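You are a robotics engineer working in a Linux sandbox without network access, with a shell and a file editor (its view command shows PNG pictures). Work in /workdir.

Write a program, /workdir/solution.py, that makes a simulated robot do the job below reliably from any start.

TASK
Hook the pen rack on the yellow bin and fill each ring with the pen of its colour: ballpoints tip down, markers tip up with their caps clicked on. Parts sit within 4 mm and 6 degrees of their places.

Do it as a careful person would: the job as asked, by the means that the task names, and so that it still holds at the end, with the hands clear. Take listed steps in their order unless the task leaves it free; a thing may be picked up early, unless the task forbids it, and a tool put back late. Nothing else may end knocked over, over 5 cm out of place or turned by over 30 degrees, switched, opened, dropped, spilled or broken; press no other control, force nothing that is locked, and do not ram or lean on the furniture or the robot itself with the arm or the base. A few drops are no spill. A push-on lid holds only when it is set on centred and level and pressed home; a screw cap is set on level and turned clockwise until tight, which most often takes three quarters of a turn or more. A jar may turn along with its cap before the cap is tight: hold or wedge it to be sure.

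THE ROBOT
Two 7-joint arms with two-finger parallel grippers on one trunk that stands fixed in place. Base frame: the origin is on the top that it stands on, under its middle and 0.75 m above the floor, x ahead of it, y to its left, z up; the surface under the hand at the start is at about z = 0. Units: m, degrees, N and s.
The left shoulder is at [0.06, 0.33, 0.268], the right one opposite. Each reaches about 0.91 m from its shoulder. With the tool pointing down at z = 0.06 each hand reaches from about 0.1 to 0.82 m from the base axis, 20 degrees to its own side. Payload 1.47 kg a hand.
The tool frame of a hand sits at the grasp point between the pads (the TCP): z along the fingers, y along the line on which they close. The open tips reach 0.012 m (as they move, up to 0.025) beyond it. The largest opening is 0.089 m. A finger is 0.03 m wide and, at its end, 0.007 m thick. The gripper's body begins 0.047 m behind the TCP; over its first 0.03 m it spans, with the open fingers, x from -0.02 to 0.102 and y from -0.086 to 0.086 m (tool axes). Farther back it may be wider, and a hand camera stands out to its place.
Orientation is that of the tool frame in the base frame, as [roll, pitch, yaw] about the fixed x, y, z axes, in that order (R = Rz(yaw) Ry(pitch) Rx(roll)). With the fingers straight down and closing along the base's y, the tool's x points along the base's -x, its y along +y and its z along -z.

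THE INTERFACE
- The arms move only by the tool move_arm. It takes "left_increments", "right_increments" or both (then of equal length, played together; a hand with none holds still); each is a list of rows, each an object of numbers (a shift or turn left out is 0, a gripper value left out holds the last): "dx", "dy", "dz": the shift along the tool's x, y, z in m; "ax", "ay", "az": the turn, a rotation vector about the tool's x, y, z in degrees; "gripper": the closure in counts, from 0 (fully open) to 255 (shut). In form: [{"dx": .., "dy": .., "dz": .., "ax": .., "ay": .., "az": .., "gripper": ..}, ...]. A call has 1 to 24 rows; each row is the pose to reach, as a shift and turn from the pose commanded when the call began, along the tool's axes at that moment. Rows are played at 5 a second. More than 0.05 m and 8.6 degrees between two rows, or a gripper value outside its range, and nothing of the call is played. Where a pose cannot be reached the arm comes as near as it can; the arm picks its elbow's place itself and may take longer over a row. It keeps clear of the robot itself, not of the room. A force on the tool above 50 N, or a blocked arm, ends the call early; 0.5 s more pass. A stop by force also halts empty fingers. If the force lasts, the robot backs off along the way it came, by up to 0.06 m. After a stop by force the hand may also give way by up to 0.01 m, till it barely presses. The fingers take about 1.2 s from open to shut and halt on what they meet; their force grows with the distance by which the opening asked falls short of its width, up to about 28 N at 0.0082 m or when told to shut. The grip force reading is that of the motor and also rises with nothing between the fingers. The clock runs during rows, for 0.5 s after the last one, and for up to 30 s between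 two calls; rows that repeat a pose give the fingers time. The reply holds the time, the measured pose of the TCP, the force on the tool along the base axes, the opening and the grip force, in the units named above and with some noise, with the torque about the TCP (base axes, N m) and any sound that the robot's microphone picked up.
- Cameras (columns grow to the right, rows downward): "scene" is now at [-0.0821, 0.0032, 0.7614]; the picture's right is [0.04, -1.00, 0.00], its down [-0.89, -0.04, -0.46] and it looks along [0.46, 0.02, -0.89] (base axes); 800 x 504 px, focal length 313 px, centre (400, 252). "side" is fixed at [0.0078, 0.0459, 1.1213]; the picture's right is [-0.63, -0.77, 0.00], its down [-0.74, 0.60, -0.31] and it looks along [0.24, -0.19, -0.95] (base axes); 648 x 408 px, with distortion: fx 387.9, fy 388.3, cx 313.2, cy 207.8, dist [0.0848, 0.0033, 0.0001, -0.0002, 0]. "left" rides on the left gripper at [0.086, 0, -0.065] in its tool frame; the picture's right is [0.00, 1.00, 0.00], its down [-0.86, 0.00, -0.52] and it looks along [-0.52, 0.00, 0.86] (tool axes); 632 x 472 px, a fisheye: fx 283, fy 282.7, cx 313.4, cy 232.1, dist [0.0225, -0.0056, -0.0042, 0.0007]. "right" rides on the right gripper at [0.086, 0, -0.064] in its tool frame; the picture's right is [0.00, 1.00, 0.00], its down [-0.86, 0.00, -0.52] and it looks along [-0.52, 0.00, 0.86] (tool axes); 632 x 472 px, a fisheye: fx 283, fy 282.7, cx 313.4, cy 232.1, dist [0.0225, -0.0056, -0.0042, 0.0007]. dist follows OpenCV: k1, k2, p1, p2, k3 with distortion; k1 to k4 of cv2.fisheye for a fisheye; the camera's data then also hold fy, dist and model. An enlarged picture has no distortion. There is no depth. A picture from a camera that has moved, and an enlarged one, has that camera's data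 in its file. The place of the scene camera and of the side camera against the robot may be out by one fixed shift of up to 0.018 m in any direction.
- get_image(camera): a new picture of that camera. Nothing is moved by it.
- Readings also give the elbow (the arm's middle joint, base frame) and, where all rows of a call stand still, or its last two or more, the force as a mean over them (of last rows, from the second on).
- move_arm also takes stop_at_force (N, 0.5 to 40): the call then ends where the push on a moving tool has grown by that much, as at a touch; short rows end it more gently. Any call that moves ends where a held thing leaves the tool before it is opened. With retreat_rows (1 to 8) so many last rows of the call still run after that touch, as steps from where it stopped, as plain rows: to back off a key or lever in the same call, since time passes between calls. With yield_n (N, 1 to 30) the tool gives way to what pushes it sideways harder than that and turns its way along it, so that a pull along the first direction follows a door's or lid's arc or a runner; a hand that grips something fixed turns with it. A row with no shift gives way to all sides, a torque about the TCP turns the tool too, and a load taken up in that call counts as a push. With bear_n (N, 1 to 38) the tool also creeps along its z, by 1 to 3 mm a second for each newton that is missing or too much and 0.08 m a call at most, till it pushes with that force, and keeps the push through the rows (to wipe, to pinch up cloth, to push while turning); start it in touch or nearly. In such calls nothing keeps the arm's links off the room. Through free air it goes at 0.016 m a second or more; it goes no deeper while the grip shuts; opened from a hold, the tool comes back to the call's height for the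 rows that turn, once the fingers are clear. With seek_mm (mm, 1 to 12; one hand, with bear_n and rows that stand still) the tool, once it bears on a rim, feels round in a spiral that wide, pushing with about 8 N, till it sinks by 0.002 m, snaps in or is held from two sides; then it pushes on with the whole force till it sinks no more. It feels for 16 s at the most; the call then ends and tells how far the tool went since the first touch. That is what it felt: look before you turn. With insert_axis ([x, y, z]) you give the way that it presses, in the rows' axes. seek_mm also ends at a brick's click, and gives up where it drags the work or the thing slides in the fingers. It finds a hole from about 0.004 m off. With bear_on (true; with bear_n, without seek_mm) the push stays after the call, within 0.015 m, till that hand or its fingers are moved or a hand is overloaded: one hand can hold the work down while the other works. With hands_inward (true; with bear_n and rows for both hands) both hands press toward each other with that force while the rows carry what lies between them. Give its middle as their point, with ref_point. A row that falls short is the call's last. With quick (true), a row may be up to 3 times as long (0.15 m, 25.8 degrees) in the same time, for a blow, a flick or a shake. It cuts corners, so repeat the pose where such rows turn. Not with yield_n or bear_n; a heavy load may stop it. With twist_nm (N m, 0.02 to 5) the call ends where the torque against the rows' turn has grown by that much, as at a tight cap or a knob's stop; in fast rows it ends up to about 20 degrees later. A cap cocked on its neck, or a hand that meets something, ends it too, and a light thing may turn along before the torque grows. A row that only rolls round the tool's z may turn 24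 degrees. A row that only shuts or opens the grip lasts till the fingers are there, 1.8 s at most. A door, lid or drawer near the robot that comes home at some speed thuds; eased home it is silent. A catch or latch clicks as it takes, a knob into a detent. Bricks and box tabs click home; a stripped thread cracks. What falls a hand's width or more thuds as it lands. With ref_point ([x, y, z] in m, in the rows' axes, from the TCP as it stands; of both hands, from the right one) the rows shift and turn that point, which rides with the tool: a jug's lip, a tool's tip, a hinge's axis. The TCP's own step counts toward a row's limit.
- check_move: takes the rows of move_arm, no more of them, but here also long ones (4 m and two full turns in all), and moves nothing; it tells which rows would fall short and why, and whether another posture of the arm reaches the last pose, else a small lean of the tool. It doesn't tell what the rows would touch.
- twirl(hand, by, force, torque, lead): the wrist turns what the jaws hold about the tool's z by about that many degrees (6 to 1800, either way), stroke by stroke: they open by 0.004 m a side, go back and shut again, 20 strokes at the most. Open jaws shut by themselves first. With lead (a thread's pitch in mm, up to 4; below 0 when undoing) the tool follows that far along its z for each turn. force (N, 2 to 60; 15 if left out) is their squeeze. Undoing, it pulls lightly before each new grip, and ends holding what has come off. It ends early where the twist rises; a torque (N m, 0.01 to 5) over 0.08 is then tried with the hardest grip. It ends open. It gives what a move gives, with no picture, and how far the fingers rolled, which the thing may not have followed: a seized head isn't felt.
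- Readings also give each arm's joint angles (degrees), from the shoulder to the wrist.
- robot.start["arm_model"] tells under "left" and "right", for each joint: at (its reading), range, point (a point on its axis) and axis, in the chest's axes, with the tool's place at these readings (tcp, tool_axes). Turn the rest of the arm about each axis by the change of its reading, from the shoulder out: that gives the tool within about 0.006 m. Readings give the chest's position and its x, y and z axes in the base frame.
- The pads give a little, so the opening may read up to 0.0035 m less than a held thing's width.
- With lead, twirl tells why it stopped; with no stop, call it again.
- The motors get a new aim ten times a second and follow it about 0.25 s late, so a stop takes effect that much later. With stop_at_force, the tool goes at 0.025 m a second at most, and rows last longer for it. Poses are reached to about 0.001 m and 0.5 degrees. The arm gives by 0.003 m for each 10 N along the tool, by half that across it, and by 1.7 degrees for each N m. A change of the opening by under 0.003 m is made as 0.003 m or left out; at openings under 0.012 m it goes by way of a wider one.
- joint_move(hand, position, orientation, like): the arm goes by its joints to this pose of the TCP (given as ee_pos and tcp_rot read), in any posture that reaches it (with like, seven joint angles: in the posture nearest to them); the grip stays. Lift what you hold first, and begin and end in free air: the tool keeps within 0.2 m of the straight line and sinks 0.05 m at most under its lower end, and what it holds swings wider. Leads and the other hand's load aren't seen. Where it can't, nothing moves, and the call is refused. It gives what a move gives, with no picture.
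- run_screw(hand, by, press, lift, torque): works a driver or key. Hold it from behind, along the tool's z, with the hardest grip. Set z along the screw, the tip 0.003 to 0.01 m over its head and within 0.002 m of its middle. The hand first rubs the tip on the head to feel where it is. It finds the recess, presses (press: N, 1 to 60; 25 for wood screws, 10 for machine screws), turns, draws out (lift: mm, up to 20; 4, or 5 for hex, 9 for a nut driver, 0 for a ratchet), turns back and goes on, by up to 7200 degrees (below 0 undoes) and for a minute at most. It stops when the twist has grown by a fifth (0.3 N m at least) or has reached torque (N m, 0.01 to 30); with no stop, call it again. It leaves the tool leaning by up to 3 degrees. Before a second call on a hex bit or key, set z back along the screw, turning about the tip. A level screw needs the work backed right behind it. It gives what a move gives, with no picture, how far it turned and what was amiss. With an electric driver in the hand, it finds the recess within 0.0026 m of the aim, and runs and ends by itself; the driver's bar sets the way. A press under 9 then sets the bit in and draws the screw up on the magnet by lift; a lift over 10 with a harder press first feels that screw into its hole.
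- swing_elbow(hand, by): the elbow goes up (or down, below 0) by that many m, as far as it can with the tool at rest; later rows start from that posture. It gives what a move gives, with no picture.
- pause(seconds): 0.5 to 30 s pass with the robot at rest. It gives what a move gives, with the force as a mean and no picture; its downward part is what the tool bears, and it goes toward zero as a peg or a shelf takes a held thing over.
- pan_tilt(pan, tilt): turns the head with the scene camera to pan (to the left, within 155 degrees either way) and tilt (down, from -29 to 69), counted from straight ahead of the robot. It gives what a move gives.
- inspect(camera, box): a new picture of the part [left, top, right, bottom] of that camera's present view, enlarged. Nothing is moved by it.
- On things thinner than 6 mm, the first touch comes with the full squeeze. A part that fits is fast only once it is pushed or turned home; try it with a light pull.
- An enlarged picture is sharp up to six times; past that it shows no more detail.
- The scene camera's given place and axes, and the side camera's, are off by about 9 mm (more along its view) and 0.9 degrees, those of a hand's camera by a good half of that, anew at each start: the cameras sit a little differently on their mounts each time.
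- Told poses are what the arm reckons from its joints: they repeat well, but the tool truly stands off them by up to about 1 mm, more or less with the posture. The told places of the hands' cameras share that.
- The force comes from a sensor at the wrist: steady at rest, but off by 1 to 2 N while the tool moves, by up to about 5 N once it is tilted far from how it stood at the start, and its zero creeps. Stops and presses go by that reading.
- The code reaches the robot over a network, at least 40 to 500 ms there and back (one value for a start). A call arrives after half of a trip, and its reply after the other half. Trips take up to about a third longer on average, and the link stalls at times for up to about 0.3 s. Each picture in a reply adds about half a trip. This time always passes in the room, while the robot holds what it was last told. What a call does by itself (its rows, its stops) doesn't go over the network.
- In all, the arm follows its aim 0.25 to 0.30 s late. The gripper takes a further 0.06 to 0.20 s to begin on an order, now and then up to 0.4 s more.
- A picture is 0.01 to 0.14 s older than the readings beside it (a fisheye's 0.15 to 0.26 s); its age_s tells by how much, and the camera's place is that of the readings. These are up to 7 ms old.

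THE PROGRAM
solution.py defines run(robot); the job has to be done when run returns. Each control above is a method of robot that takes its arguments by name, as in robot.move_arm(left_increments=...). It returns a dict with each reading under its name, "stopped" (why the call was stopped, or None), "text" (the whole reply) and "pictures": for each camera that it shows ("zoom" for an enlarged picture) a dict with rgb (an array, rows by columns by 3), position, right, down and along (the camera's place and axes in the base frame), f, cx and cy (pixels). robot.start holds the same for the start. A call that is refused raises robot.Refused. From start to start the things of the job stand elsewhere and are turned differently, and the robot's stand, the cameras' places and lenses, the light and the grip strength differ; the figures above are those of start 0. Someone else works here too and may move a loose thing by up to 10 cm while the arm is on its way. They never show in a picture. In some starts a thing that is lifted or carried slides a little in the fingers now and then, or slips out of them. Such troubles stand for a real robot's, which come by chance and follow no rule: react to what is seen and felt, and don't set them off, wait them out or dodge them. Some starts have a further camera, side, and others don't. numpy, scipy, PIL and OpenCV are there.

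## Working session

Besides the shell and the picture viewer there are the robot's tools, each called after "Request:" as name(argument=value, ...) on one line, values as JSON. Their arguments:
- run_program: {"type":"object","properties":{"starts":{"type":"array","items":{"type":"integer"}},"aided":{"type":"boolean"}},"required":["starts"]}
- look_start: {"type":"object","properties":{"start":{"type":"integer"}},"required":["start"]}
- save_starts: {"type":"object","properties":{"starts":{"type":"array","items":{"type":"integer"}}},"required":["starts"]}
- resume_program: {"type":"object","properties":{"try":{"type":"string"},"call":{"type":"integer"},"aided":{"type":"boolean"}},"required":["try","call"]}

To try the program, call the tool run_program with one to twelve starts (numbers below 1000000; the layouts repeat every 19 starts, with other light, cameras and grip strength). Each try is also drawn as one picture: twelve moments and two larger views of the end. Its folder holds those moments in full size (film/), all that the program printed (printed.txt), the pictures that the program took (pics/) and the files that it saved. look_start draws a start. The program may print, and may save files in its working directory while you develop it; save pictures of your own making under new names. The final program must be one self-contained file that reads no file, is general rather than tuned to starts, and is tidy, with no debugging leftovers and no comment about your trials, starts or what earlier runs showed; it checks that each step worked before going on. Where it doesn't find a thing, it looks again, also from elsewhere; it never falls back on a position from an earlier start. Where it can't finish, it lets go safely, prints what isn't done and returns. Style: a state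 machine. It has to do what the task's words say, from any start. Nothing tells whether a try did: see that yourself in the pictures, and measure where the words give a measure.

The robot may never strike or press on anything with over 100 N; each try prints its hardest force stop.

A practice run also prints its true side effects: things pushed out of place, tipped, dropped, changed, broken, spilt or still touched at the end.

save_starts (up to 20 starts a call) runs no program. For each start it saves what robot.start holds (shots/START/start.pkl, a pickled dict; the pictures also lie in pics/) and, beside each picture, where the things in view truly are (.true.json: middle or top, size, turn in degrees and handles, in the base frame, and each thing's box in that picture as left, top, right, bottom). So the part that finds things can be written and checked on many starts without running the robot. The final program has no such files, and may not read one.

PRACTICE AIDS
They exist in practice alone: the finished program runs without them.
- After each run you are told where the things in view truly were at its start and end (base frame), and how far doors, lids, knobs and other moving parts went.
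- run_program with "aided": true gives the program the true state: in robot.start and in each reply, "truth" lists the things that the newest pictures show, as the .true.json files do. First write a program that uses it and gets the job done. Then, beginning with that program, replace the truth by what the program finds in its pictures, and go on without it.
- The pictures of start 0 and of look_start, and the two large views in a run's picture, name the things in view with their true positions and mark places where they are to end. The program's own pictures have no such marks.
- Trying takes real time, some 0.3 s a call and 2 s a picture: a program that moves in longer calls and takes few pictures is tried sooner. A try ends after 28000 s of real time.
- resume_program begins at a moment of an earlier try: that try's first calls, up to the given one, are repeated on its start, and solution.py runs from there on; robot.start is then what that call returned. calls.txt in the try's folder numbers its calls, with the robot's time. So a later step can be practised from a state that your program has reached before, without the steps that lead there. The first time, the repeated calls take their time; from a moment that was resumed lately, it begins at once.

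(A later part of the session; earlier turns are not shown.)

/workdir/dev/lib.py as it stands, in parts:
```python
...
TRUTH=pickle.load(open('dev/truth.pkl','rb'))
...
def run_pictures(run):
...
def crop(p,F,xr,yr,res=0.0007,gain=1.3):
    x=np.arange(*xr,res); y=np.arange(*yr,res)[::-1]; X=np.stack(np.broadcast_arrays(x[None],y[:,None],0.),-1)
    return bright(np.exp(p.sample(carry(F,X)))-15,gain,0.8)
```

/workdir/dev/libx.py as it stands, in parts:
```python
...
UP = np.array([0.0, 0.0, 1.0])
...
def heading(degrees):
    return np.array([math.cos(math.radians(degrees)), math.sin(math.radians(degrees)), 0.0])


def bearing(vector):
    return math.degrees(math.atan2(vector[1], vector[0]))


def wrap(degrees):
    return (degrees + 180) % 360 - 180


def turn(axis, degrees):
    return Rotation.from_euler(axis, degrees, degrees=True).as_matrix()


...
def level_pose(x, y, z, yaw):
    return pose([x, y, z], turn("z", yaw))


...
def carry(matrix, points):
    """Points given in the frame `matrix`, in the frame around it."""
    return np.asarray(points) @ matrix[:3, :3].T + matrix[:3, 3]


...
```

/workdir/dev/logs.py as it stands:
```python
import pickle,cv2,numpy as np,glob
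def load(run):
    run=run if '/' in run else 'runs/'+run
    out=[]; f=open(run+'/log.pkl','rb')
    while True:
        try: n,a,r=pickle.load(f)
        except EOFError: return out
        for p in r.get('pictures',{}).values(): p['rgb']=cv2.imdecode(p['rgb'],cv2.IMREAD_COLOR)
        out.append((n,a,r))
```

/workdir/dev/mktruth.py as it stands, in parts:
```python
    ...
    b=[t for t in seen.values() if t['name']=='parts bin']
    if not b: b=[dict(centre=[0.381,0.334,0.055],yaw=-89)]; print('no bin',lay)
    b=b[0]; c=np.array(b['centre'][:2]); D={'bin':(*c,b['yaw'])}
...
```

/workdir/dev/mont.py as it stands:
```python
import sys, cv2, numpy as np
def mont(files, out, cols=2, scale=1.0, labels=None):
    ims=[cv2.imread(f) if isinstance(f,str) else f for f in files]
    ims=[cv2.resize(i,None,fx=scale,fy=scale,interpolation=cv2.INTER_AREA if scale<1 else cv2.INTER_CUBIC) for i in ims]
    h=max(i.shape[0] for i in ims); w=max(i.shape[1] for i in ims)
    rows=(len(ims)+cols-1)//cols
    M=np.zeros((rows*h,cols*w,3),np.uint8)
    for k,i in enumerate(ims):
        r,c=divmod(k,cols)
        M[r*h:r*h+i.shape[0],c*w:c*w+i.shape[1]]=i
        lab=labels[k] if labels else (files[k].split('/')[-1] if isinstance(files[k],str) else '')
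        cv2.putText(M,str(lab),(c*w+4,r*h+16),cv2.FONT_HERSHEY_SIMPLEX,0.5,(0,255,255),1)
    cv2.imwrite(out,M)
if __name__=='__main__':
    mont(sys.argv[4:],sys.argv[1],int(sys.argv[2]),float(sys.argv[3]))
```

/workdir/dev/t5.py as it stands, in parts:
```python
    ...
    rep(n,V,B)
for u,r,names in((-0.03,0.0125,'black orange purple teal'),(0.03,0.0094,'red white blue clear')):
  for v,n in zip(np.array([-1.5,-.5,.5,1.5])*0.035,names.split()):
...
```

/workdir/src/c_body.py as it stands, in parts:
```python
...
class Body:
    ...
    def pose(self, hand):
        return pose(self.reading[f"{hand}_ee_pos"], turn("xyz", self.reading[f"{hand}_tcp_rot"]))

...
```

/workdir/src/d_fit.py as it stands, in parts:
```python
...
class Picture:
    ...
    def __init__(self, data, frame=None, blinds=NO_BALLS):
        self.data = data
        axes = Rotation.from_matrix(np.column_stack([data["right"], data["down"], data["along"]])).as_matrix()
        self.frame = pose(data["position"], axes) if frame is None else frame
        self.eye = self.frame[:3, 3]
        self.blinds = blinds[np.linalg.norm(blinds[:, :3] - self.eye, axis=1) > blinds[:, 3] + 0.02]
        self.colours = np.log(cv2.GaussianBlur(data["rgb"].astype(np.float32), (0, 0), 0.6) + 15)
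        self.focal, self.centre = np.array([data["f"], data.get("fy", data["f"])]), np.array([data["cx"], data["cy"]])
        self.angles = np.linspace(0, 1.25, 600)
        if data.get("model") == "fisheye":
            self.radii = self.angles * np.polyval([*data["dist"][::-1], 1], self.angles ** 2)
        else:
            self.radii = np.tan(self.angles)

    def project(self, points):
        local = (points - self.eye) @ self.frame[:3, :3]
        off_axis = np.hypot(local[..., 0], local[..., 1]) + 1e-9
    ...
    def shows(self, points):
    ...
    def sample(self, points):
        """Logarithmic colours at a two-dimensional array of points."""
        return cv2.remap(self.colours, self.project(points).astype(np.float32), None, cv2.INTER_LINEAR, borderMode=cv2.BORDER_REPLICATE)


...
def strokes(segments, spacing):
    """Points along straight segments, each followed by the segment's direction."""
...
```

View /workdir/dev/m.png

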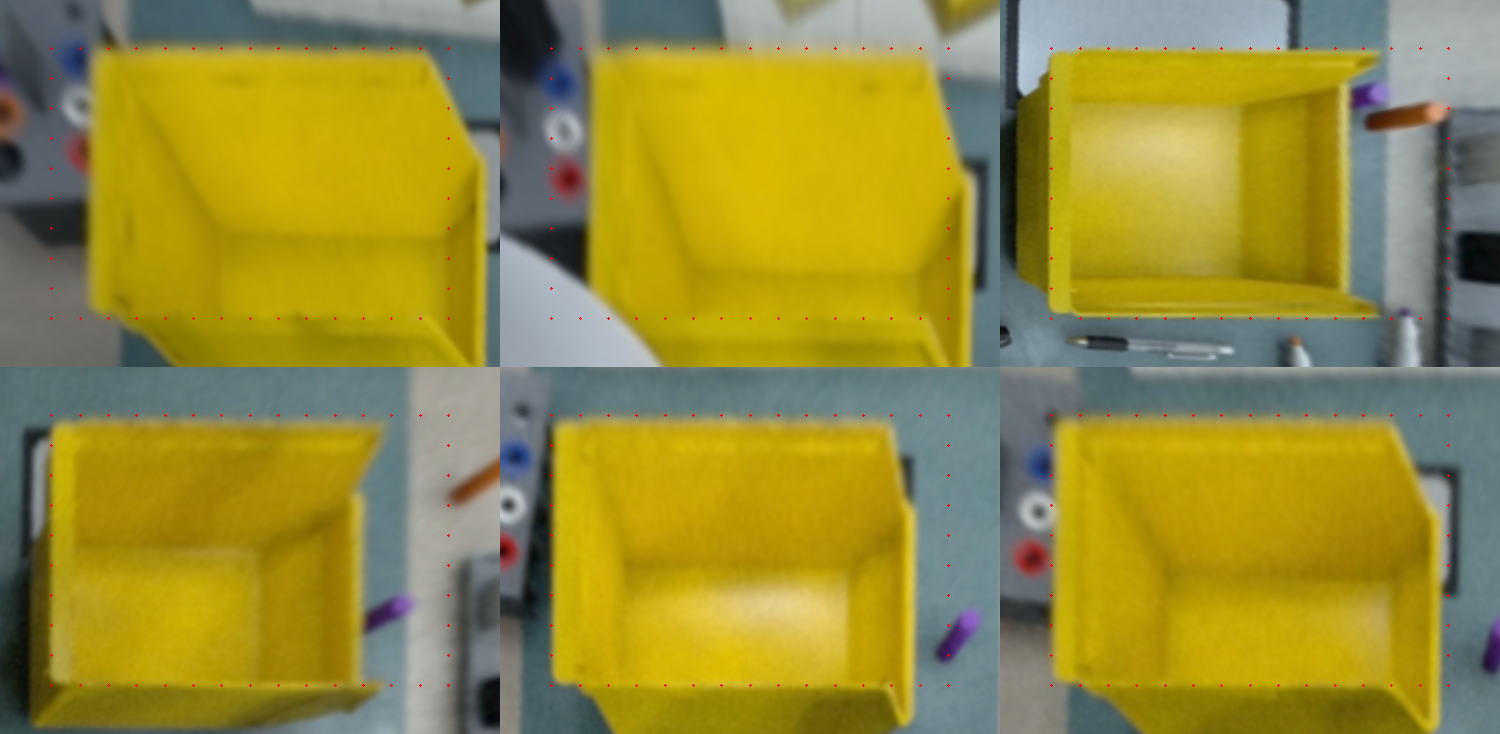

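```bash
cd /workdir; python - <<'E'
import re
s=open('src/d_fit.py').read()
s=s.replace("""        self.angles = np.linspace(0, 1.25, 600)
        if data.get("model") == "fisheye":
            self.radii = self.angles * np.polyval([*data["dist"][::-1], 1], self.angles ** 2)
        else:
            self.radii = np.tan(self.angles)
""","""        if data.get("model") == "fisheye":
            self.angles = np.linspace(0, 1.08, 600)
            self.radii = self.angles * np.polyval([*data["dist"][::-1], 1], self.angles ** 2)
        else:
            self.angles = np.linspace(0, 1.2, 1200)
            self.radii = np.tan(self.angles)
""")
open('src/d_fit.py','w').write(s)
s=open('dev/mktruth.py').read().replace("[0.381,0.334,0.055]","[0.381,0.314,0.055]"); open('dev/mktruth.py','w').write(s)
E
python dev/mktruth.py >/dev/null
cat > src/f_things.py <<'E'


# ---------------------------------------------------------------- the things of the job

# Each paint's hue, and the saturations from which it begins to count and counts in full.
HUES = {"red": (2, 0.35, 0.7), "orange": (33, 0.3, 0.6), "yellow": (55, 0.6, 1.0), "green": (112, 0.15, 0.3),
        "teal": (180, 0.42, 0.65), "blue": (-140, 0.25, 0.5), "purple": (-89, 0.15, 0.35)}
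PAINTS = [*HUES, "white", "black"]

# How a thing looks when it rests on the table. `rest` is its pose in a level frame on the table. The `spots` in that
# frame show their `paints` if their `weights` are above zero, else they must not; the first spot is searched for.
Pattern = namedtuple("Pattern", "rest spots paints weights")


def pattern(rest, groups, against):
    """Each group of (point, paint) pairs counts alike; the pairs `against` take off twice their mean."""
    pairs = [pair for group in groups for pair in group] + against
    weights = [1 / len(group) / len(groups) for group in groups for _ in group] + [-2 / len(against)] * len(against)
    return Pattern(rest, np.array([point for point, _ in pairs], float), np.array([PAINTS.index(paint) for _, paint in pairs]), np.array(weights))


def circle(middle, radius, count):
    return np.array([np.r_[middle + radius * heading(angle), heading(angle + 90)] for angle in np.arange(count) * 360 / count])


class Bin:
    """Origin on the table under its middle, x toward its low front."""
    name = "bin"
    corners = np.array([(0.119, 0.081, 0.055), (0.083, 0.081, 0.11), (-0.119, 0.081, 0.11), (-0.119, -0.081, 0.11),
                        (0.083, -0.081, 0.11), (0.119, -0.081, 0.055), (0.119, 0.081, 0.055)])
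    edges = strokes(list(zip(corners, corners[1:])), 0.003)
    boxes = [((-0.119, -0.081, 0), (-0.098, 0.081, 0.11)), ((-0.119, -0.081, 0), (0.119, 0.081, 0.056)),
             ((-0.119, -0.081, 0), (0.1, -0.07, 0.11)), ((-0.119, 0.07, 0), (0.1, 0.081, 0.11))]

    def __init__(self):
        rim = self.edges[::8, :3]
        inside = [((-0.09, 0, 0.1), "yellow")] + [(point * [0.92, 0.88, 1], "yellow") for point in rim]
        self.patterns = [pattern(np.eye(4), [inside], [(point * [1.12, 1.18, 1], "yellow") for point in rim])]
        self.patterns[0].weights[len(inside):] /= 3

    def outline(self, eye):
        return self.edges


class Rack:
    """Origin on its plate under the middle of its tab, x toward the ballpoints' row."""
    name = "rack"
    width = 0.0075
    height = 0.046
    seat = pose([-0.0555, 0, 0.114])
    holes = {colour: np.array([row, (place - 1.5) * 0.035, 0.0]) for row, colours in
             ((-0.0303, "black orange purple teal"), (0.0303, "red white blue clear")) for place, colour in enumerate(colours.split())}
    boxes = [((-0.068, -0.083, -0.046), (0.049, 0.083, 0.0)), ((-0.004, -0.023, 0), (0.004, 0.023, 0.03))]
    balls = np.array([(x, y, -0.022, 0.026) for x in (-0.048, -0.01, 0.028) for y in (-0.062, -0.021, 0.021, 0.062)])

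    def __init__(self):
        radii = {colour: (0.0091, 0.0158) if hole[0] < 0 else (0.006, 0.0128) for colour, hole in self.holes.items()}
        self.edges = np.vstack([circle(self.holes[colour], radius, 24) for colour in radii for radius in radii[colour]])
        top = UP * self.height
        colours = ("teal", "purple", "orange", "black", "red", "white", "blue")
        rings = [[(point, colour) for point in circle(self.holes[colour] + top, np.mean(radii[colour]), 6)[:, :3]] for colour in colours]
        self.patterns = [pattern(pose(top), rings, [(self.holes[colour] * [0, 1, 0] + top, colour) for colour in colours])]

    def outline(self, eye):
        return self.edges


class Round:
    """A pen or a cap. Origin at the end that goes down, x along it.

    `profile` lists (place, radius) along it and `stripes` (end, paint), in mm."""

    def __init__(self, name, profile, stripes, clip=None):
        self.name, self.profile = name, np.array(profile) / 1000
        self.length, self.radius = self.profile[-1, 0], self.profile[:, 1].max()
        self.width = 2 * self.radius_at(self.length / 2)
        self.marks = np.array([0] + [end for end, _ in stripes]) / 1000
        self.paints = [paint for _, paint in stripes]
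        self.boxes = [((0, -self.radius, -self.radius), (self.length, self.radius, self.radius))]
        places = np.linspace(self.radius, self.length - self.radius, math.ceil(self.length / self.radius / 1.3))
        self.balls = np.array([(place, 0, 0, self.radius) for place in places])
        lines = [[(*one, 0), (*other, 0)] for one, other in zip(self.profile, self.profile[1:]) if other[0] - one[0] > 0.003]
        self.sides = strokes(lines + ([] if clip is None else [np.array(clip) / 1000]), 0.002)
        self.patterns = [self.resting(pose(UP * self.radius), (0, 1, 0))]

    def radius_at(self, place):
        return np.interp(place, *self.profile.T)

    def stripes(self):
        """Points on its axis with their paints, stripe by stripe."""
        return [[((place, 0, 0), paint) for place in np.linspace(start + 0.004, end - 0.004, max(2, round((end - start) / 0.01)))]
                for start, end, paint in zip(self.marks, self.marks[1:], self.paints)]

    def resting(self, rest, sideways, beyond=(0.007, 0, 0)):
        groups = [[(carry(rest, point), paint) for point, paint in stripe] for stripe in self.stripes()]
        flank = np.multiply(sideways, self.radius + 0.007)
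        against = [(point + side * flank, paint) for group in groups for point, paint in group for side in (-1, 1)]
        for steps in (1, 1.5, 2):
            against += [(rest[:3, 3] - steps * np.array(beyond), self.paints[0]),
                        (carry(rest, (self.length, 0, 0)) + steps * np.array(beyond), self.paints[-1])]
        groups.sort(key=lambda group: (group[0][1] == "white" and self.name != "white", -len(group)))
        return pattern(rest, groups, against)

    def outline(self, eye):
        distance = np.linalg.norm(eye[1:])
        toward = np.r_[0, eye[1:]] / distance
        aside = np.cross([1, 0, 0], toward)
        edges = []
        for side in (-aside, aside):
            radii = self.sides[:, 1:2]
            points = self.sides[:, :1] * [1, 0, 0] + radii * side / np.sqrt(np.maximum(0.1, 1 - (radii / distance) ** 2))
            edges.append(np.c_[points, self.sides[:, 3:4] * [1, 0, 0] + self.sides[:, 4:5] * side])
        for mark in self.marks:
            end_on = (mark == 0 and eye[0] < 0) or (mark == self.marks[-1] and eye[0] > self.length)
            facing, angles = -toward if end_on else toward, np.linspace(-0.9, 0.9, 9)[:, None]
            points = [mark, 0, 0] + self.radius_at(mark) * (np.cos(angles) * facing + np.sin(angles) * aside)
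            edges.append(np.c_[points, np.cos(angles) * aside - np.sin(angles) * facing])
        return np.vstack(edges)


def make_things():
    barrel = [(0, 7.0), (2, 7.5), (18, 7.5), (18.1, 8.5), (102, 8.5)]
    capped = barrel + [(102.1, 8.75), (136, 8.75), (144, 7.5)]
    bare = barrel + [(102.1, 6.5), (118, 6.5), (128, 3.5), (128.1, 2.4), (136, 1.2)]
    slim = [(0, 1.3), (16, 4.5), (16.1, 5.2), (50, 5.2), (50.1, 4.75), (130, 4.75), (130.1, 2.75), (139, 2.75)]
    clip = [(88, 8, 0), (124, 8, 0)]
    things = [Rack(),
              Round("black", capped, [(19, "black"), (62, "white"), (144, "black")]),
              Round("teal", capped, [(82, "teal"), (102, "white"), (144, "teal")]),
              *[Round(colour, bare, [(82, colour), (128, "white")]) for colour in ("orange", "purple")],
              *[Round(f"{colour} cap", [(0, 8.75), (34, 8.75), (42, 7.5)], [(42, colour)]) for colour in ("orange", "purple")],
              Round("red", slim, [(66, "red"), (88, "white"), (139, "red")], clip),
              Round("white", slim, [(130, "white"), (139, "green")], clip),
              Round("blue", slim, [(66, "blue"), (88, "white"), (139, "blue")], clip),
              Round("clear", [(0, 1.3), *slim[1:]], [(16, None), (50, "black"), (139, "white")], clip)]
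    for cap in things[5:7]:
        cap.patterns.insert(0, cap.resting(pose([0, 0, 0], turn("y", -90)), (0, 1, 0), (0.014, 0, 0)))
    return {thing.name: thing for thing in [Bin(), *things]}


# ---------------------------------------------------------------- finding things by their paint

CELL = 0.002
MAP_CORNER = np.array([-0.4, -1.0, 0.006])
MAP_SIZE = (700, 1000)
Sighting = namedtuple("Sighting", "worth match pose")


def ramp(values, low, high):
    return np.clip((values - low) / (high - low), 0, 1)


def paints_in(colours, lighter):
    """How much of each paint there is in logarithmic colours that are so much lighter than what lies around them."""
    red, green, blue = np.moveaxis(colours, -1, 0)
    warm, leafy = red - (green + blue) / 2, (green - blue) * 0.866
    hues, saturation = np.degrees(np.arctan2(leafy, warm)), np.hypot(warm, leafy)
    shares = [ramp(saturation, weak, strong) * ramp(np.abs(wrap(hues - hue)), 17, 11) for hue, weak, strong in HUES.values()]
    return np.array(shares + [ramp(lighter, 0.03, 0.25) * ramp(saturation, 0.5, 0.3), ramp(lighter, -0.2, -0.5) * ramp(saturation, 0.5, 0.3)])


def paint_maps(picture):
    """The paints that a picture shows, laid out on the table."""
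    points = MAP_CORNER + CELL * np.moveaxis(np.mgrid[:MAP_SIZE[0], :MAP_SIZE[1], :1][..., 0], 0, -1)
    colours = picture.sample(points)
    light = colours.mean(axis=2)
    around = cv2.medianBlur(((light - 2.5) * 80).clip(0, 255).astype(np.uint8), 31) / np.float32(80) + 2.5
    shown = np.kron(picture.shows(points[2::5, 2::5]), np.ones((5, 5), bool))
    return np.pad((paints_in(colours, light - around) * shown)[:, 1:-1, 1:-1], ((0, 0), (1, 1), (1, 1)))


def search(picture, maps, thing):
    """Where the thing may rest: the best few matches of its patterns, each worth less if seen from afar."""
    below = (picture.eye - MAP_CORNER)[:2] / CELL
    sightings = []
    for rest, spots, paints, weights in thing.patterns:
        cells = np.argwhere(maps[paints[0]] > 0.5)
        cells = cells[np.random.default_rng(0).permutation(len(cells))[:6000]]
        stretch = ((picture.eye[2] - MAP_CORNER[2]) / np.maximum(0.01, picture.eye[2] - spots[:, 2]))[:, None]
        firsts = (cells - below) / stretch[0]
        yaws, matches = np.arange(0, 360, 4), []
        for yaw in yaws:
            offsets = (spots - spots[0]) @ turn("z", yaw).T[:, :2] / CELL
            seen_at = np.rint(below + stretch * (firsts[:, None] + offsets)).astype(int).clip(0, np.subtract(MAP_SIZE, 1))
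            matches.append(maps[paints, seen_at[..., 0], seen_at[..., 1]] @ weights)
        matches = np.array(matches)
        for _ in range(3):
            if not matches.size or matches.max() < 0.3:
                break
            turned, cell = np.unravel_index(matches.argmax(), matches.shape)
            first = np.r_[picture.eye[:2] + firsts[cell] * CELL, spots[0, 2]]
            place = pose(first, turn("z", yaws[turned])) @ pose(-spots[0]) @ rest
            grain = np.linalg.norm(first - picture.eye) ** 2 / picture.eye[2] / picture.focal[0]
            sightings.append(Sighting(matches.max() * (1.2 - min(1.0, 100 * grain)), matches.max(), place))
            matches[:, np.linalg.norm(firsts - firsts[cell], axis=1) * CELL < 0.03] = 0
    return sorted(sightings, key=lambda sighting: -sighting.worth)
E
python - <<'E'
s=open('/workdir/src/f_things.py').read()
s=s.replace("""                for start, end, paint in zip(self.marks, self.marks[1:], self.paints)]""","""                for start, end, paint in zip(self.marks, self.marks[1:], self.paints) if paint]""")
s=s.replace("""steps * np.array(beyond), self.paints[0]),""","""steps * np.array(beyond), groups[0][0][1]),""")
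s=s.replace("[(0, 1.3), *slim[1:]]","slim")
open('/workdir/src/f_things.py','w').write(s)
E
cat > dev/t7.py <<'E'
import sys; sys.path.insert(0,'dev')
from lib import *
TH=make_things()
def mid(t,F): return carry(F,(getattr(t,'length',0)/2,0,0))
def truepose(n,k):
    x,y,a=TRUTH[k%19][n]; return level_pose(x,y,0,a)@TH[n].patterns[0].rest
def check(pics,tag):
    S={n:[] for n in TH}; t=time.time()
    for p in pics:
        m=paint_maps(p)
        for n,th in TH.items(): S[n]+=[(s,p.cam) for s in search(p,m,th)]
    out=[]
    for n,l in S.items():
        T=truepose(n,pics[0].k); l.sort(key=lambda s:-s[0].worth); ok=[np.linalg.norm((mid(TH[n],s.pose)-mid(TH[n],T))[:2])<0.04 for s,_ in l]
        g=[s for (s,c),o in zip(l,ok) if o]; b=[s for (s,c),o in zip(l,ok) if not o]
        flip='' if not g or g[0].pose[:3,0]@T[:3,0]>0.9 else 'F'
        out.append(f"{n[:3]+n[-3:]*('cap' in n)}:{g[0].worth if g else 0:.2f}{flip}/{b[0].worth if b else 0:.2f}{'' if ok and ok[0] else '!!'}")
    print(tag,' '.join(out),round(time.time()-t,1))
if __name__=='__main__':
    for r in('013_start5','013_start17','013_start100','013_start102'):
        P=run_pictures(r); check(P[:4],r[4:]+' hand'); check(P[4:5],r[4:]+' scn '); check(P[5:],r[4:]+' zoom')
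E
python dev/t7.py
```

```text
start5 hand bin:1.00/0.76 rac:0.41/0.00 bla:0.92/0.57 tea:0.69/0.23 ora:1.05/0.63 pur:0.85/0.53 oracap:1.04/1.06!! purcap:1.04F/1.06!! red:0.57/0.39 whi:0.94/0.37 blu:0.29F/0.41!! cle:0.99/0.67 15.6
start5 scn  bin:0.68F/0.00 rac:0.40/0.00 bla:0.00/0.49!! tea:0.00/0.00!! ora:0.92/0.47 pur:0.81/0.70 oracap:0.86F/0.93!! purcap:0.83F/0.93!! red:0.00/0.70!! whi:0.00/0.23!! blu:0.00/0.28!! cle:0.67/0.66 6.2
start5 zoom bin:0.79/0.00 rac:0.00/0.00!! bla:0.00/0.82!! tea:0.00/0.00!! ora:1.08/0.63 pur:0.96/0.83 oracap:1.05F/1.08!! purcap:1.04F/1.08!! red:0.00/0.43!! whi:0.00/0.41!! blu:0.00/0.31!! cle:0.72/0.77!! 8.0
start17 hand bin:1.09/0.69 rac:1.05/0.00 bla:0.00/0.76!! tea:0.00/0.40!! ora:0.80/0.45 pur:0.68/0.50 oracap:0.90F/1.07!! purcap:0.90F/1.07!! red:0.00/0.34!! whi:1.00/0.56 blu:0.00/0.44!! cle:0.98/0.83 23.6
start17 scn  bin:0.69/0.70!! rac:0.74/0.00 bla:0.80/0.62 tea:0.86/0.31 ora:0.54/0.35 pur:0.52/0.33 oracap:0.61F/0.76!! purcap:0.00/0.68!! red:0.57/0.21 whi:0.45/0.09 blu:0.57/0.29 cle:0.00/0.65!! 6.1
start17 zoom bin:0.90/0.87 rac:1.05/0.00 bla:0.92/0.79 tea:0.00/0.41!! ora:0.82/0.60 pur:0.72/0.49 oracap:1.01F/0.99 purcap:0.00/1.01!! red:0.70/0.46 whi:1.04/0.57 blu:0.87/0.38 cle:0.80/0.85!! 8.6
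start100 hand bin:1.00/0.00 rac:0.46/0.00 bla:0.92/0.60 tea:0.60/0.21 ora:1.06/0.64 pur:0.69/0.54 oracap:1.05/1.07!! purcap:1.05F/1.07!! red:0.52/0.45 whi:1.05/0.45 blu:0.42F/0.41 cle:0.98/0.67 16.5
start100 scn  bin:0.74/0.76!! rac:0.44/0.00 bla:0.00/0.53!! tea:0.00/0.00!! ora:0.93/0.54 pur:0.83/0.67 oracap:0.92F/0.98!! purcap:0.90F/0.98!! red:0.00/0.76!! whi:0.00/0.30!! blu:0.00/0.32!! cle:0.87/0.66 5.8
start100 zoom bin:0.89F/0.83 rac:0.00/0.00!! bla:0.00/0.73!! tea:0.00/0.00!! ora:1.08/0.64 pur:0.98/0.84 oracap:1.06F/1.08!! purcap:1.05F/1.09!! red:0.00/0.44!! whi:0.00/0.46!! blu:0.00/0.35!! cle:1.01/0.74 7.5
start102 hand bin:1.03/0.00 rac:0.91/0.00 bla:1.00/0.72 tea:0.00/0.23!! ora:1.02/0.62 pur:1.06/0.56 oracap:0.91/1.06!! purcap:1.00F/1.06!! red:0.71/0.58 whi:1.06/0.57 blu:0.61F/0.54 cle:1.00/0.81 21.3
start102 scn  bin:0.88F/0.00 rac:0.88/0.00 bla:0.83/0.63 tea:0.95/0.37 ora:0.90/0.42 pur:0.91/0.50 oracap:0.86/0.98!! purcap:0.92F/0.97!! red:0.65/0.31 whi:0.93/0.56 blu:0.60/0.28 cle:0.94/0.68 6.7
start102 zoom bin:0.96F/0.00 rac:1.05/0.00 bla:0.82/0.65 tea:0.64F/0.34 ora:0.97/0.49 pur:1.00/0.65 oracap:1.01/1.08!! purcap:1.04/1.08!! red:0.98/0.38 whi:1.05/0.76 blu:0.98/0.39 cle:1.06/0.89 6.7
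```

```bash
cd /workdir; cat > dev/t8.py <<'E'
import sys; sys.path.insert(0,'dev')
from t7 import *
ims=[];lab=[]
P=[p for r in('013_start5','013_start17','013_start102') for i,p in enumerate(run_pictures(r)) if i in(1,3,5,6)]
R={n:[] for n in TH}
for p in P:
    m=paint_maps(p)
    for n,th in TH.items():
        T=truepose(n,p.k)
        for s in search(p,m,th):
            if np.linalg.norm((mid(th,s.pose)-mid(th,T))[:2])>0.04: R[n].append((s.worth,s.match,p,s.pose))
for n in('black','orange','purple','orange cap','purple cap','red','white','clear'):
    l=sorted(R[n],key=lambda s:-s[0]); keep=[]
    for s in l:
        if all(s[2].k!=o[2].k or np.linalg.norm(s[3][:3,3]-o[3][:3,3])>0.03 for o in keep): keep.append(s)
    for w,mt,p,F in (keep+keep)[:8]:
        ax=F[:3,0] if abs(F[2,0])<0.5 else F[:3,2]
        ims.append(crop(p,level_pose(*F[:2,3],0.01,bearing(ax)),(-0.04,0.16),(-0.05,0.05),0.0011)); lab.append(f'{n[:3]} {w:.2f} {mt:.2f}')
mont(ims,'dev/m.png',8,1,lab)
E
python dev/t8.py
```

```text
(no output)
```

View /workdir/dev/m.png

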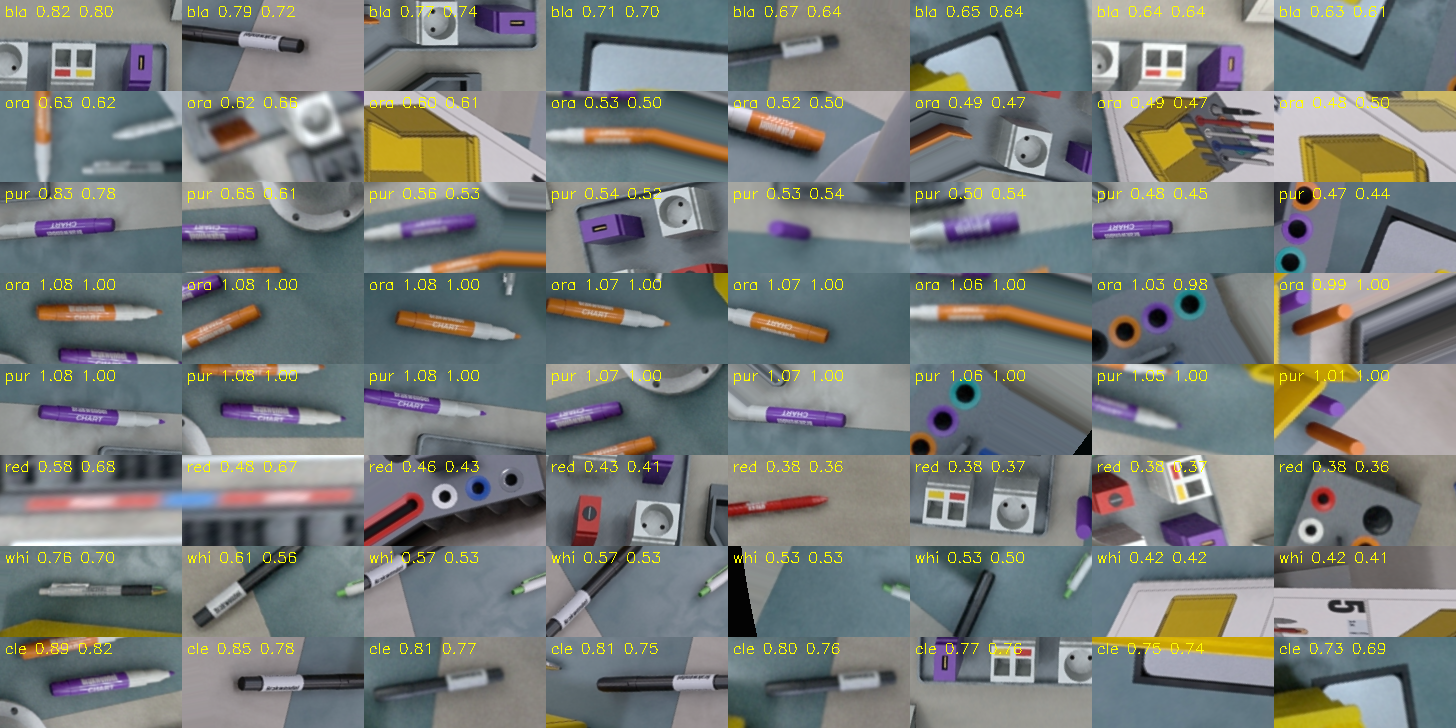

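```bash
cd /workdir; wc -l src/*.py exp/*.py dev/*.py; cat src/a_head.py src/b_arm.py
```

```text
    75 src/a_head.py
   116 src/b_arm.py
   239 src/c_body.py
   107 src/d_fit.py
    46 src/e_eyes.py
   196 src/f_things.py
    39 exp/common.py
    25 exp/e1.py
    30 exp/e2.py
    17 exp/e3.py
    26 exp/e4.py
    36 exp/harness.py
    52 exp/lib0.py
    71 dev/ba.py
    35 dev/cam.py
    20 dev/fing.py
    19 dev/fing2.py
    39 dev/fing3.py
    15 dev/kin0.py
    27 dev/lib.py
   468 dev/libx.py
     9 dev/logs.py
    29 dev/mktruth.py
    15 dev/mont.py
    21 dev/ov.py
    11 dev/t1.py
    15 dev/t2.py
    16 dev/t3.py
    13 dev/t4.py
    41 dev/t5.py
    13 dev/t6.py
    21 dev/t7.py
    19 dev/t8.py
  1921 total
"""Hook the pen rack on the yellow bin, stand each pen in the ring of its colour and cap the open markers."""
import itertools
import math
import time
from collections import Counter, namedtuple

import cv2
import numpy as np
from scipy.ndimage import gaussian_filter1d
from scipy.optimize import least_squares
from scipy.spatial import cKDTree
from scipy.spatial.transform import Rotation

HANDS = ("left", "right")
UP = np.array([0.0, 0.0, 1.0])


class Trouble(Exception):
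    """A step did not work; the state machine decides how to go on."""


# ---------------------------------------------------------------- geometry

def unit(vector):
    return np.asarray(vector, float) / np.linalg.norm(vector)


def heading(degrees):
    return np.array([math.cos(math.radians(degrees)), math.sin(math.radians(degrees)), 0.0])


def bearing(vector):
    return math.degrees(math.atan2(vector[1], vector[0]))


def wrap(degrees):
    return (degrees + 180) % 360 - 180


def turn(axis, degrees):
    return Rotation.from_euler(axis, degrees, degrees=True).as_matrix()


def pose(position, rotation=np.eye(3)):
    matrix = np.eye(4)
    matrix[:3, :3], matrix[:3, 3] = rotation, position
    return matrix


def level_pose(x, y, z, yaw):
    return pose([x, y, z], turn("z", yaw))


def shifted(matrix, shift):
    return pose(matrix[:3, 3] + shift, matrix[:3, :3])


def carry(matrix, points):
    """Points given in the frame `matrix`, in the frame around it."""
    return np.asarray(points) @ matrix[:3, :3].T + matrix[:3, 3]


def inverse(matrix):
    return pose(-matrix[:3, :3].T @ matrix[:3, 3], matrix[:3, :3].T)


def gap(one, other):
    """Distance and angle between two poses."""
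    angle = Rotation.from_matrix(one[:3, :3].T @ other[:3, :3]).magnitude()
    return np.linalg.norm(one[:3, 3] - other[:3, 3]), math.degrees(angle)


def fingers_down(yaw, lean=0.0):
    """Tool axes with the camera side toward `yaw` and the wrist leant that way by `lean`."""
    return turn("z", yaw) @ turn("y", lean) @ np.diag([1.0, -1.0, -1.0])


# ---------------------------------------------------------------- the arms' shape and kinematics

def row_of_balls(start, end, radius, count):
    return [(*point, radius) for point in np.linspace(start, end, count)]


# Balls (x, y, z, radius) that fill each link of the right arm, from its shoulder, with all joints at zero.
# The left arm is its mirror image.
LINK_BALLS = {
    0: row_of_balls((0, 0, -0.25), (0, 0, -0.1), 0.056, 4),
    1: [(0, 0, -0.05, 0.052), (0, 0, 0, 0.052), (0, 0.04, 0, 0.052)],
    2: [(0, 0.092, 0, 0.054), (0, 0.1, 0.06, 0.048), (0, 0.07, 0.12, 0.05), (0, 0, 0.14, 0.052), (0, 0, 0.19, 0.048)],
    3: [(0.01, 0, 0.24, 0.048), (0.0525, 0, 0.293, 0.05), (0.0525, -0.04, 0.293, 0.048)],
    4: [(0.0525, -0.08, 0.293, 0.048), (0.015, -0.085, 0.335, 0.042), (-0.02, -0.05, 0.38, 0.044), (-0.025, 0, 0.42, 0.046)],
    5: [(-0.025, 0, 0.47, 0.044), (-0.025, 0.015, 0.52, 0.044), (-0.025, 0.045, 0.575, 0.04), (-0.025, 0.05, 0.6355, 0.046)],
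    6: [(-0.025, -0.01, 0.6355, 0.046), (-0.065, -0.005, 0.6355, 0.044), (-0.101, 0, 0.635, 0.046), (-0.101, 0, 0.69, 0.046)],
}
# The gripper's body, its camera and its plug, in tool axes.
PALM_BALLS = ([(0, 0, -0.15, 0.046), (0.092, 0, -0.078, 0.025), (0.055, 0, -0.1, 0.012), (-0.044, 0, -0.09, 0.023), (-0.044, 0, -0.11, 0.023)]
              + [(0, y, z, radius) for y in (-0.023, 0.023) for z, radius in ((-0.072, 0.033), (-0.11, 0.037))])
# The mast that carries the head, in the base frame.
MAST_BALLS = np.array(row_of_balls((0, 0, 0.04), (-0.125, 0, 0.7), 0.025, 17) + row_of_balls((-0.07, 0, 0.08), (0.06, 0, 0.08), 0.028, 4)
                      + [(0, 0, 0.02, 0.045), (-0.1, 0, 0.77, 0.07)])
FULL_OPENING = 0.0888
FINGER_HALF_WIDTH = 0.015
CAMERA_MOUNT = pose([0.0864, 0.0, -0.0645], turn("y", -31.12) @ turn("z", 90))


def fingertip_reach(opening):
    """How far the tips stand beyond the TCP: the fingers swing on links."""
    return math.sqrt(0.055 ** 2 - (opening / 2 - 0.009) ** 2) - 0.030


def gripper_balls(opening):
    tip, half = fingertip_reach(opening), opening / 2
    balls = list(PALM_BALLS)
    for side in (-1, 1):
        balls += [(x, side * (half + 0.0035), tip - 0.0075, 0.006) for x in (-0.009, 0, 0.009)]
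        balls += [(x, side * (half + 0.007), tip - back, 0.009) for x in (-0.007, 0.007) for back in (0.022, 0.036)]
        balls += [(0, side * (half + 0.014), tip - 0.052, 0.015), (0, side * (half + 0.036), tip - 0.066, 0.015)]
    return np.array(balls)


class Chain:
    """One arm's kinematics, for many postures (rows of seven radians) at once."""

    def __init__(self, model, chest):
        self.axes = np.array([unit(axis) for axis in model["axis"]])
        self.points = np.array(model["point"]) + chest
        self.known_at = np.radians(model["at"])
        self.low, self.high = (np.radians(model["range"]) + np.radians([6, -6])).T
        self.tool_then = pose(np.array(model["tcp"]) + chest, Rotation.from_matrix(np.array(model["tool_axes"]).T).as_matrix())
        self.shoulder = self.points[1]
        self.skew = np.array([np.cross(np.eye(3), axis) for axis in self.axes])
        upright = self.links(np.zeros((1, 7)))[0]
        self.ball_link = np.array([link for link, balls in LINK_BALLS.items() for _ in balls])
        balls = np.array([ball for balls in LINK_BALLS.values() for ball in balls]) * [1, np.sign(self.axes[0, 2]), 1, 1]
        self.ball_radii = balls[:, 3]
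        self.ball_points = np.array([carry(inverse(upright[link]), self.shoulder + ball[:3]) for link, ball in zip(self.ball_link, balls)])

    def links(self, postures):
        """How each link has moved since the model's posture: an array of postures x 8 x 4 x 4."""
        angles = (postures - self.known_at)[:, :, None, None]
        spins = np.eye(3) + np.sin(angles) * self.skew + (1 - np.cos(angles)) * (self.skew @ self.skew)
        moves = np.tile(np.eye(4), (len(postures), 8, 1, 1))
        moves[:, 1:, :3, :3] = spins
        moves[:, 1:, :3, 3] = self.points - np.einsum("njab,jb->nja", spins, self.points)
        for link in range(2, 8):
            moves[:, link] = moves[:, link - 1] @ moves[:, link]
        return moves

    def tool(self, postures):
        return self.links(postures)[:, 7] @ self.tool_then

    def balls(self, postures, tool_balls):
        """Middles (postures x balls x 3) and radii of the arm's balls, followed by those that ride on the tool."""
        moves = self.links(postures)
        own, tools = moves[:, self.ball_link], moves[:, 7] @ self.tool_then
        arm = np.einsum("nsab,sb->nsa", own[:, :, :3, :3], self.ball_points) + own[:, :, :3, 3]
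        hand = np.einsum("nab,sb->nsa", tools[:, :3, :3], tool_balls[:, :3]) + tools[:, None, :3, 3]
        return np.concatenate([arm, hand], axis=1), np.r_[self.ball_radii, tool_balls[:, 3]]

    def slopes(self, moves):
        """The tool's shift and (scaled) turn for each joint's turn: postures x 7 x 6."""
        axes = np.einsum("njab,jb->nja", moves[:, :7, :3, :3], self.axes)
        points = np.einsum("njab,jb->nja", moves[:, :7, :3, :3], self.points) + moves[:, :7, :3, 3]
        tcp = (moves[:, 7] @ self.tool_then)[:, None, :3, 3]
        return np.concatenate([np.cross(axes, tcp - points), 0.25 * axes], axis=2)

    def awkwardness(self, postures):
        """Zero for an easy posture; grows toward a joint's limit or a singular posture."""
        to_limit = np.minimum(postures - self.low, self.high - postures)
        weakest = np.linalg.svd(self.slopes(self.links(postures)), compute_uv=False)[:, -1]
        return (np.maximum(0, 1 - to_limit / 0.35) ** 2).sum(axis=1) + 3 * np.maximum(0, 1 - weakest / 0.07) ** 2

    def solve(self, targets, seeds, rounds=40):
        """Postures near the seeds that put the tool at the targets, and which of them do."""
        postures = np.clip(seeds, self.low, self.high)
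        targets = np.broadcast_to(targets, (len(postures), 4, 4))
        solved = np.zeros(len(postures), bool)
        for _ in range(rounds):
            open_rows = np.flatnonzero(~solved)
            if not len(open_rows):
                break
            moves = self.links(postures[open_rows])
            tools, wanted = moves[:, 7] @ self.tool_then, targets[open_rows]
            twist = Rotation.from_matrix(wanted[:, :3, :3] @ tools[:, :3, :3].transpose(0, 2, 1)).as_rotvec()
            miss = np.c_[wanted[:, :3, 3] - tools[:, :3, 3], 0.25 * twist]
            solved[open_rows] = np.linalg.norm(miss, axis=1) < 5e-4
            slopes = self.slopes(moves)
            step = (slopes @ np.linalg.solve(slopes.transpose(0, 2, 1) @ slopes + 4e-4 * np.eye(6), miss[:, :, None]))[:, :, 0]
            step /= np.maximum(1, np.abs(step).max(axis=1, keepdims=True) / 0.5)
            postures[open_rows] = np.clip(postures[open_rows] + step, self.low, self.high)
        return postures, solved
```

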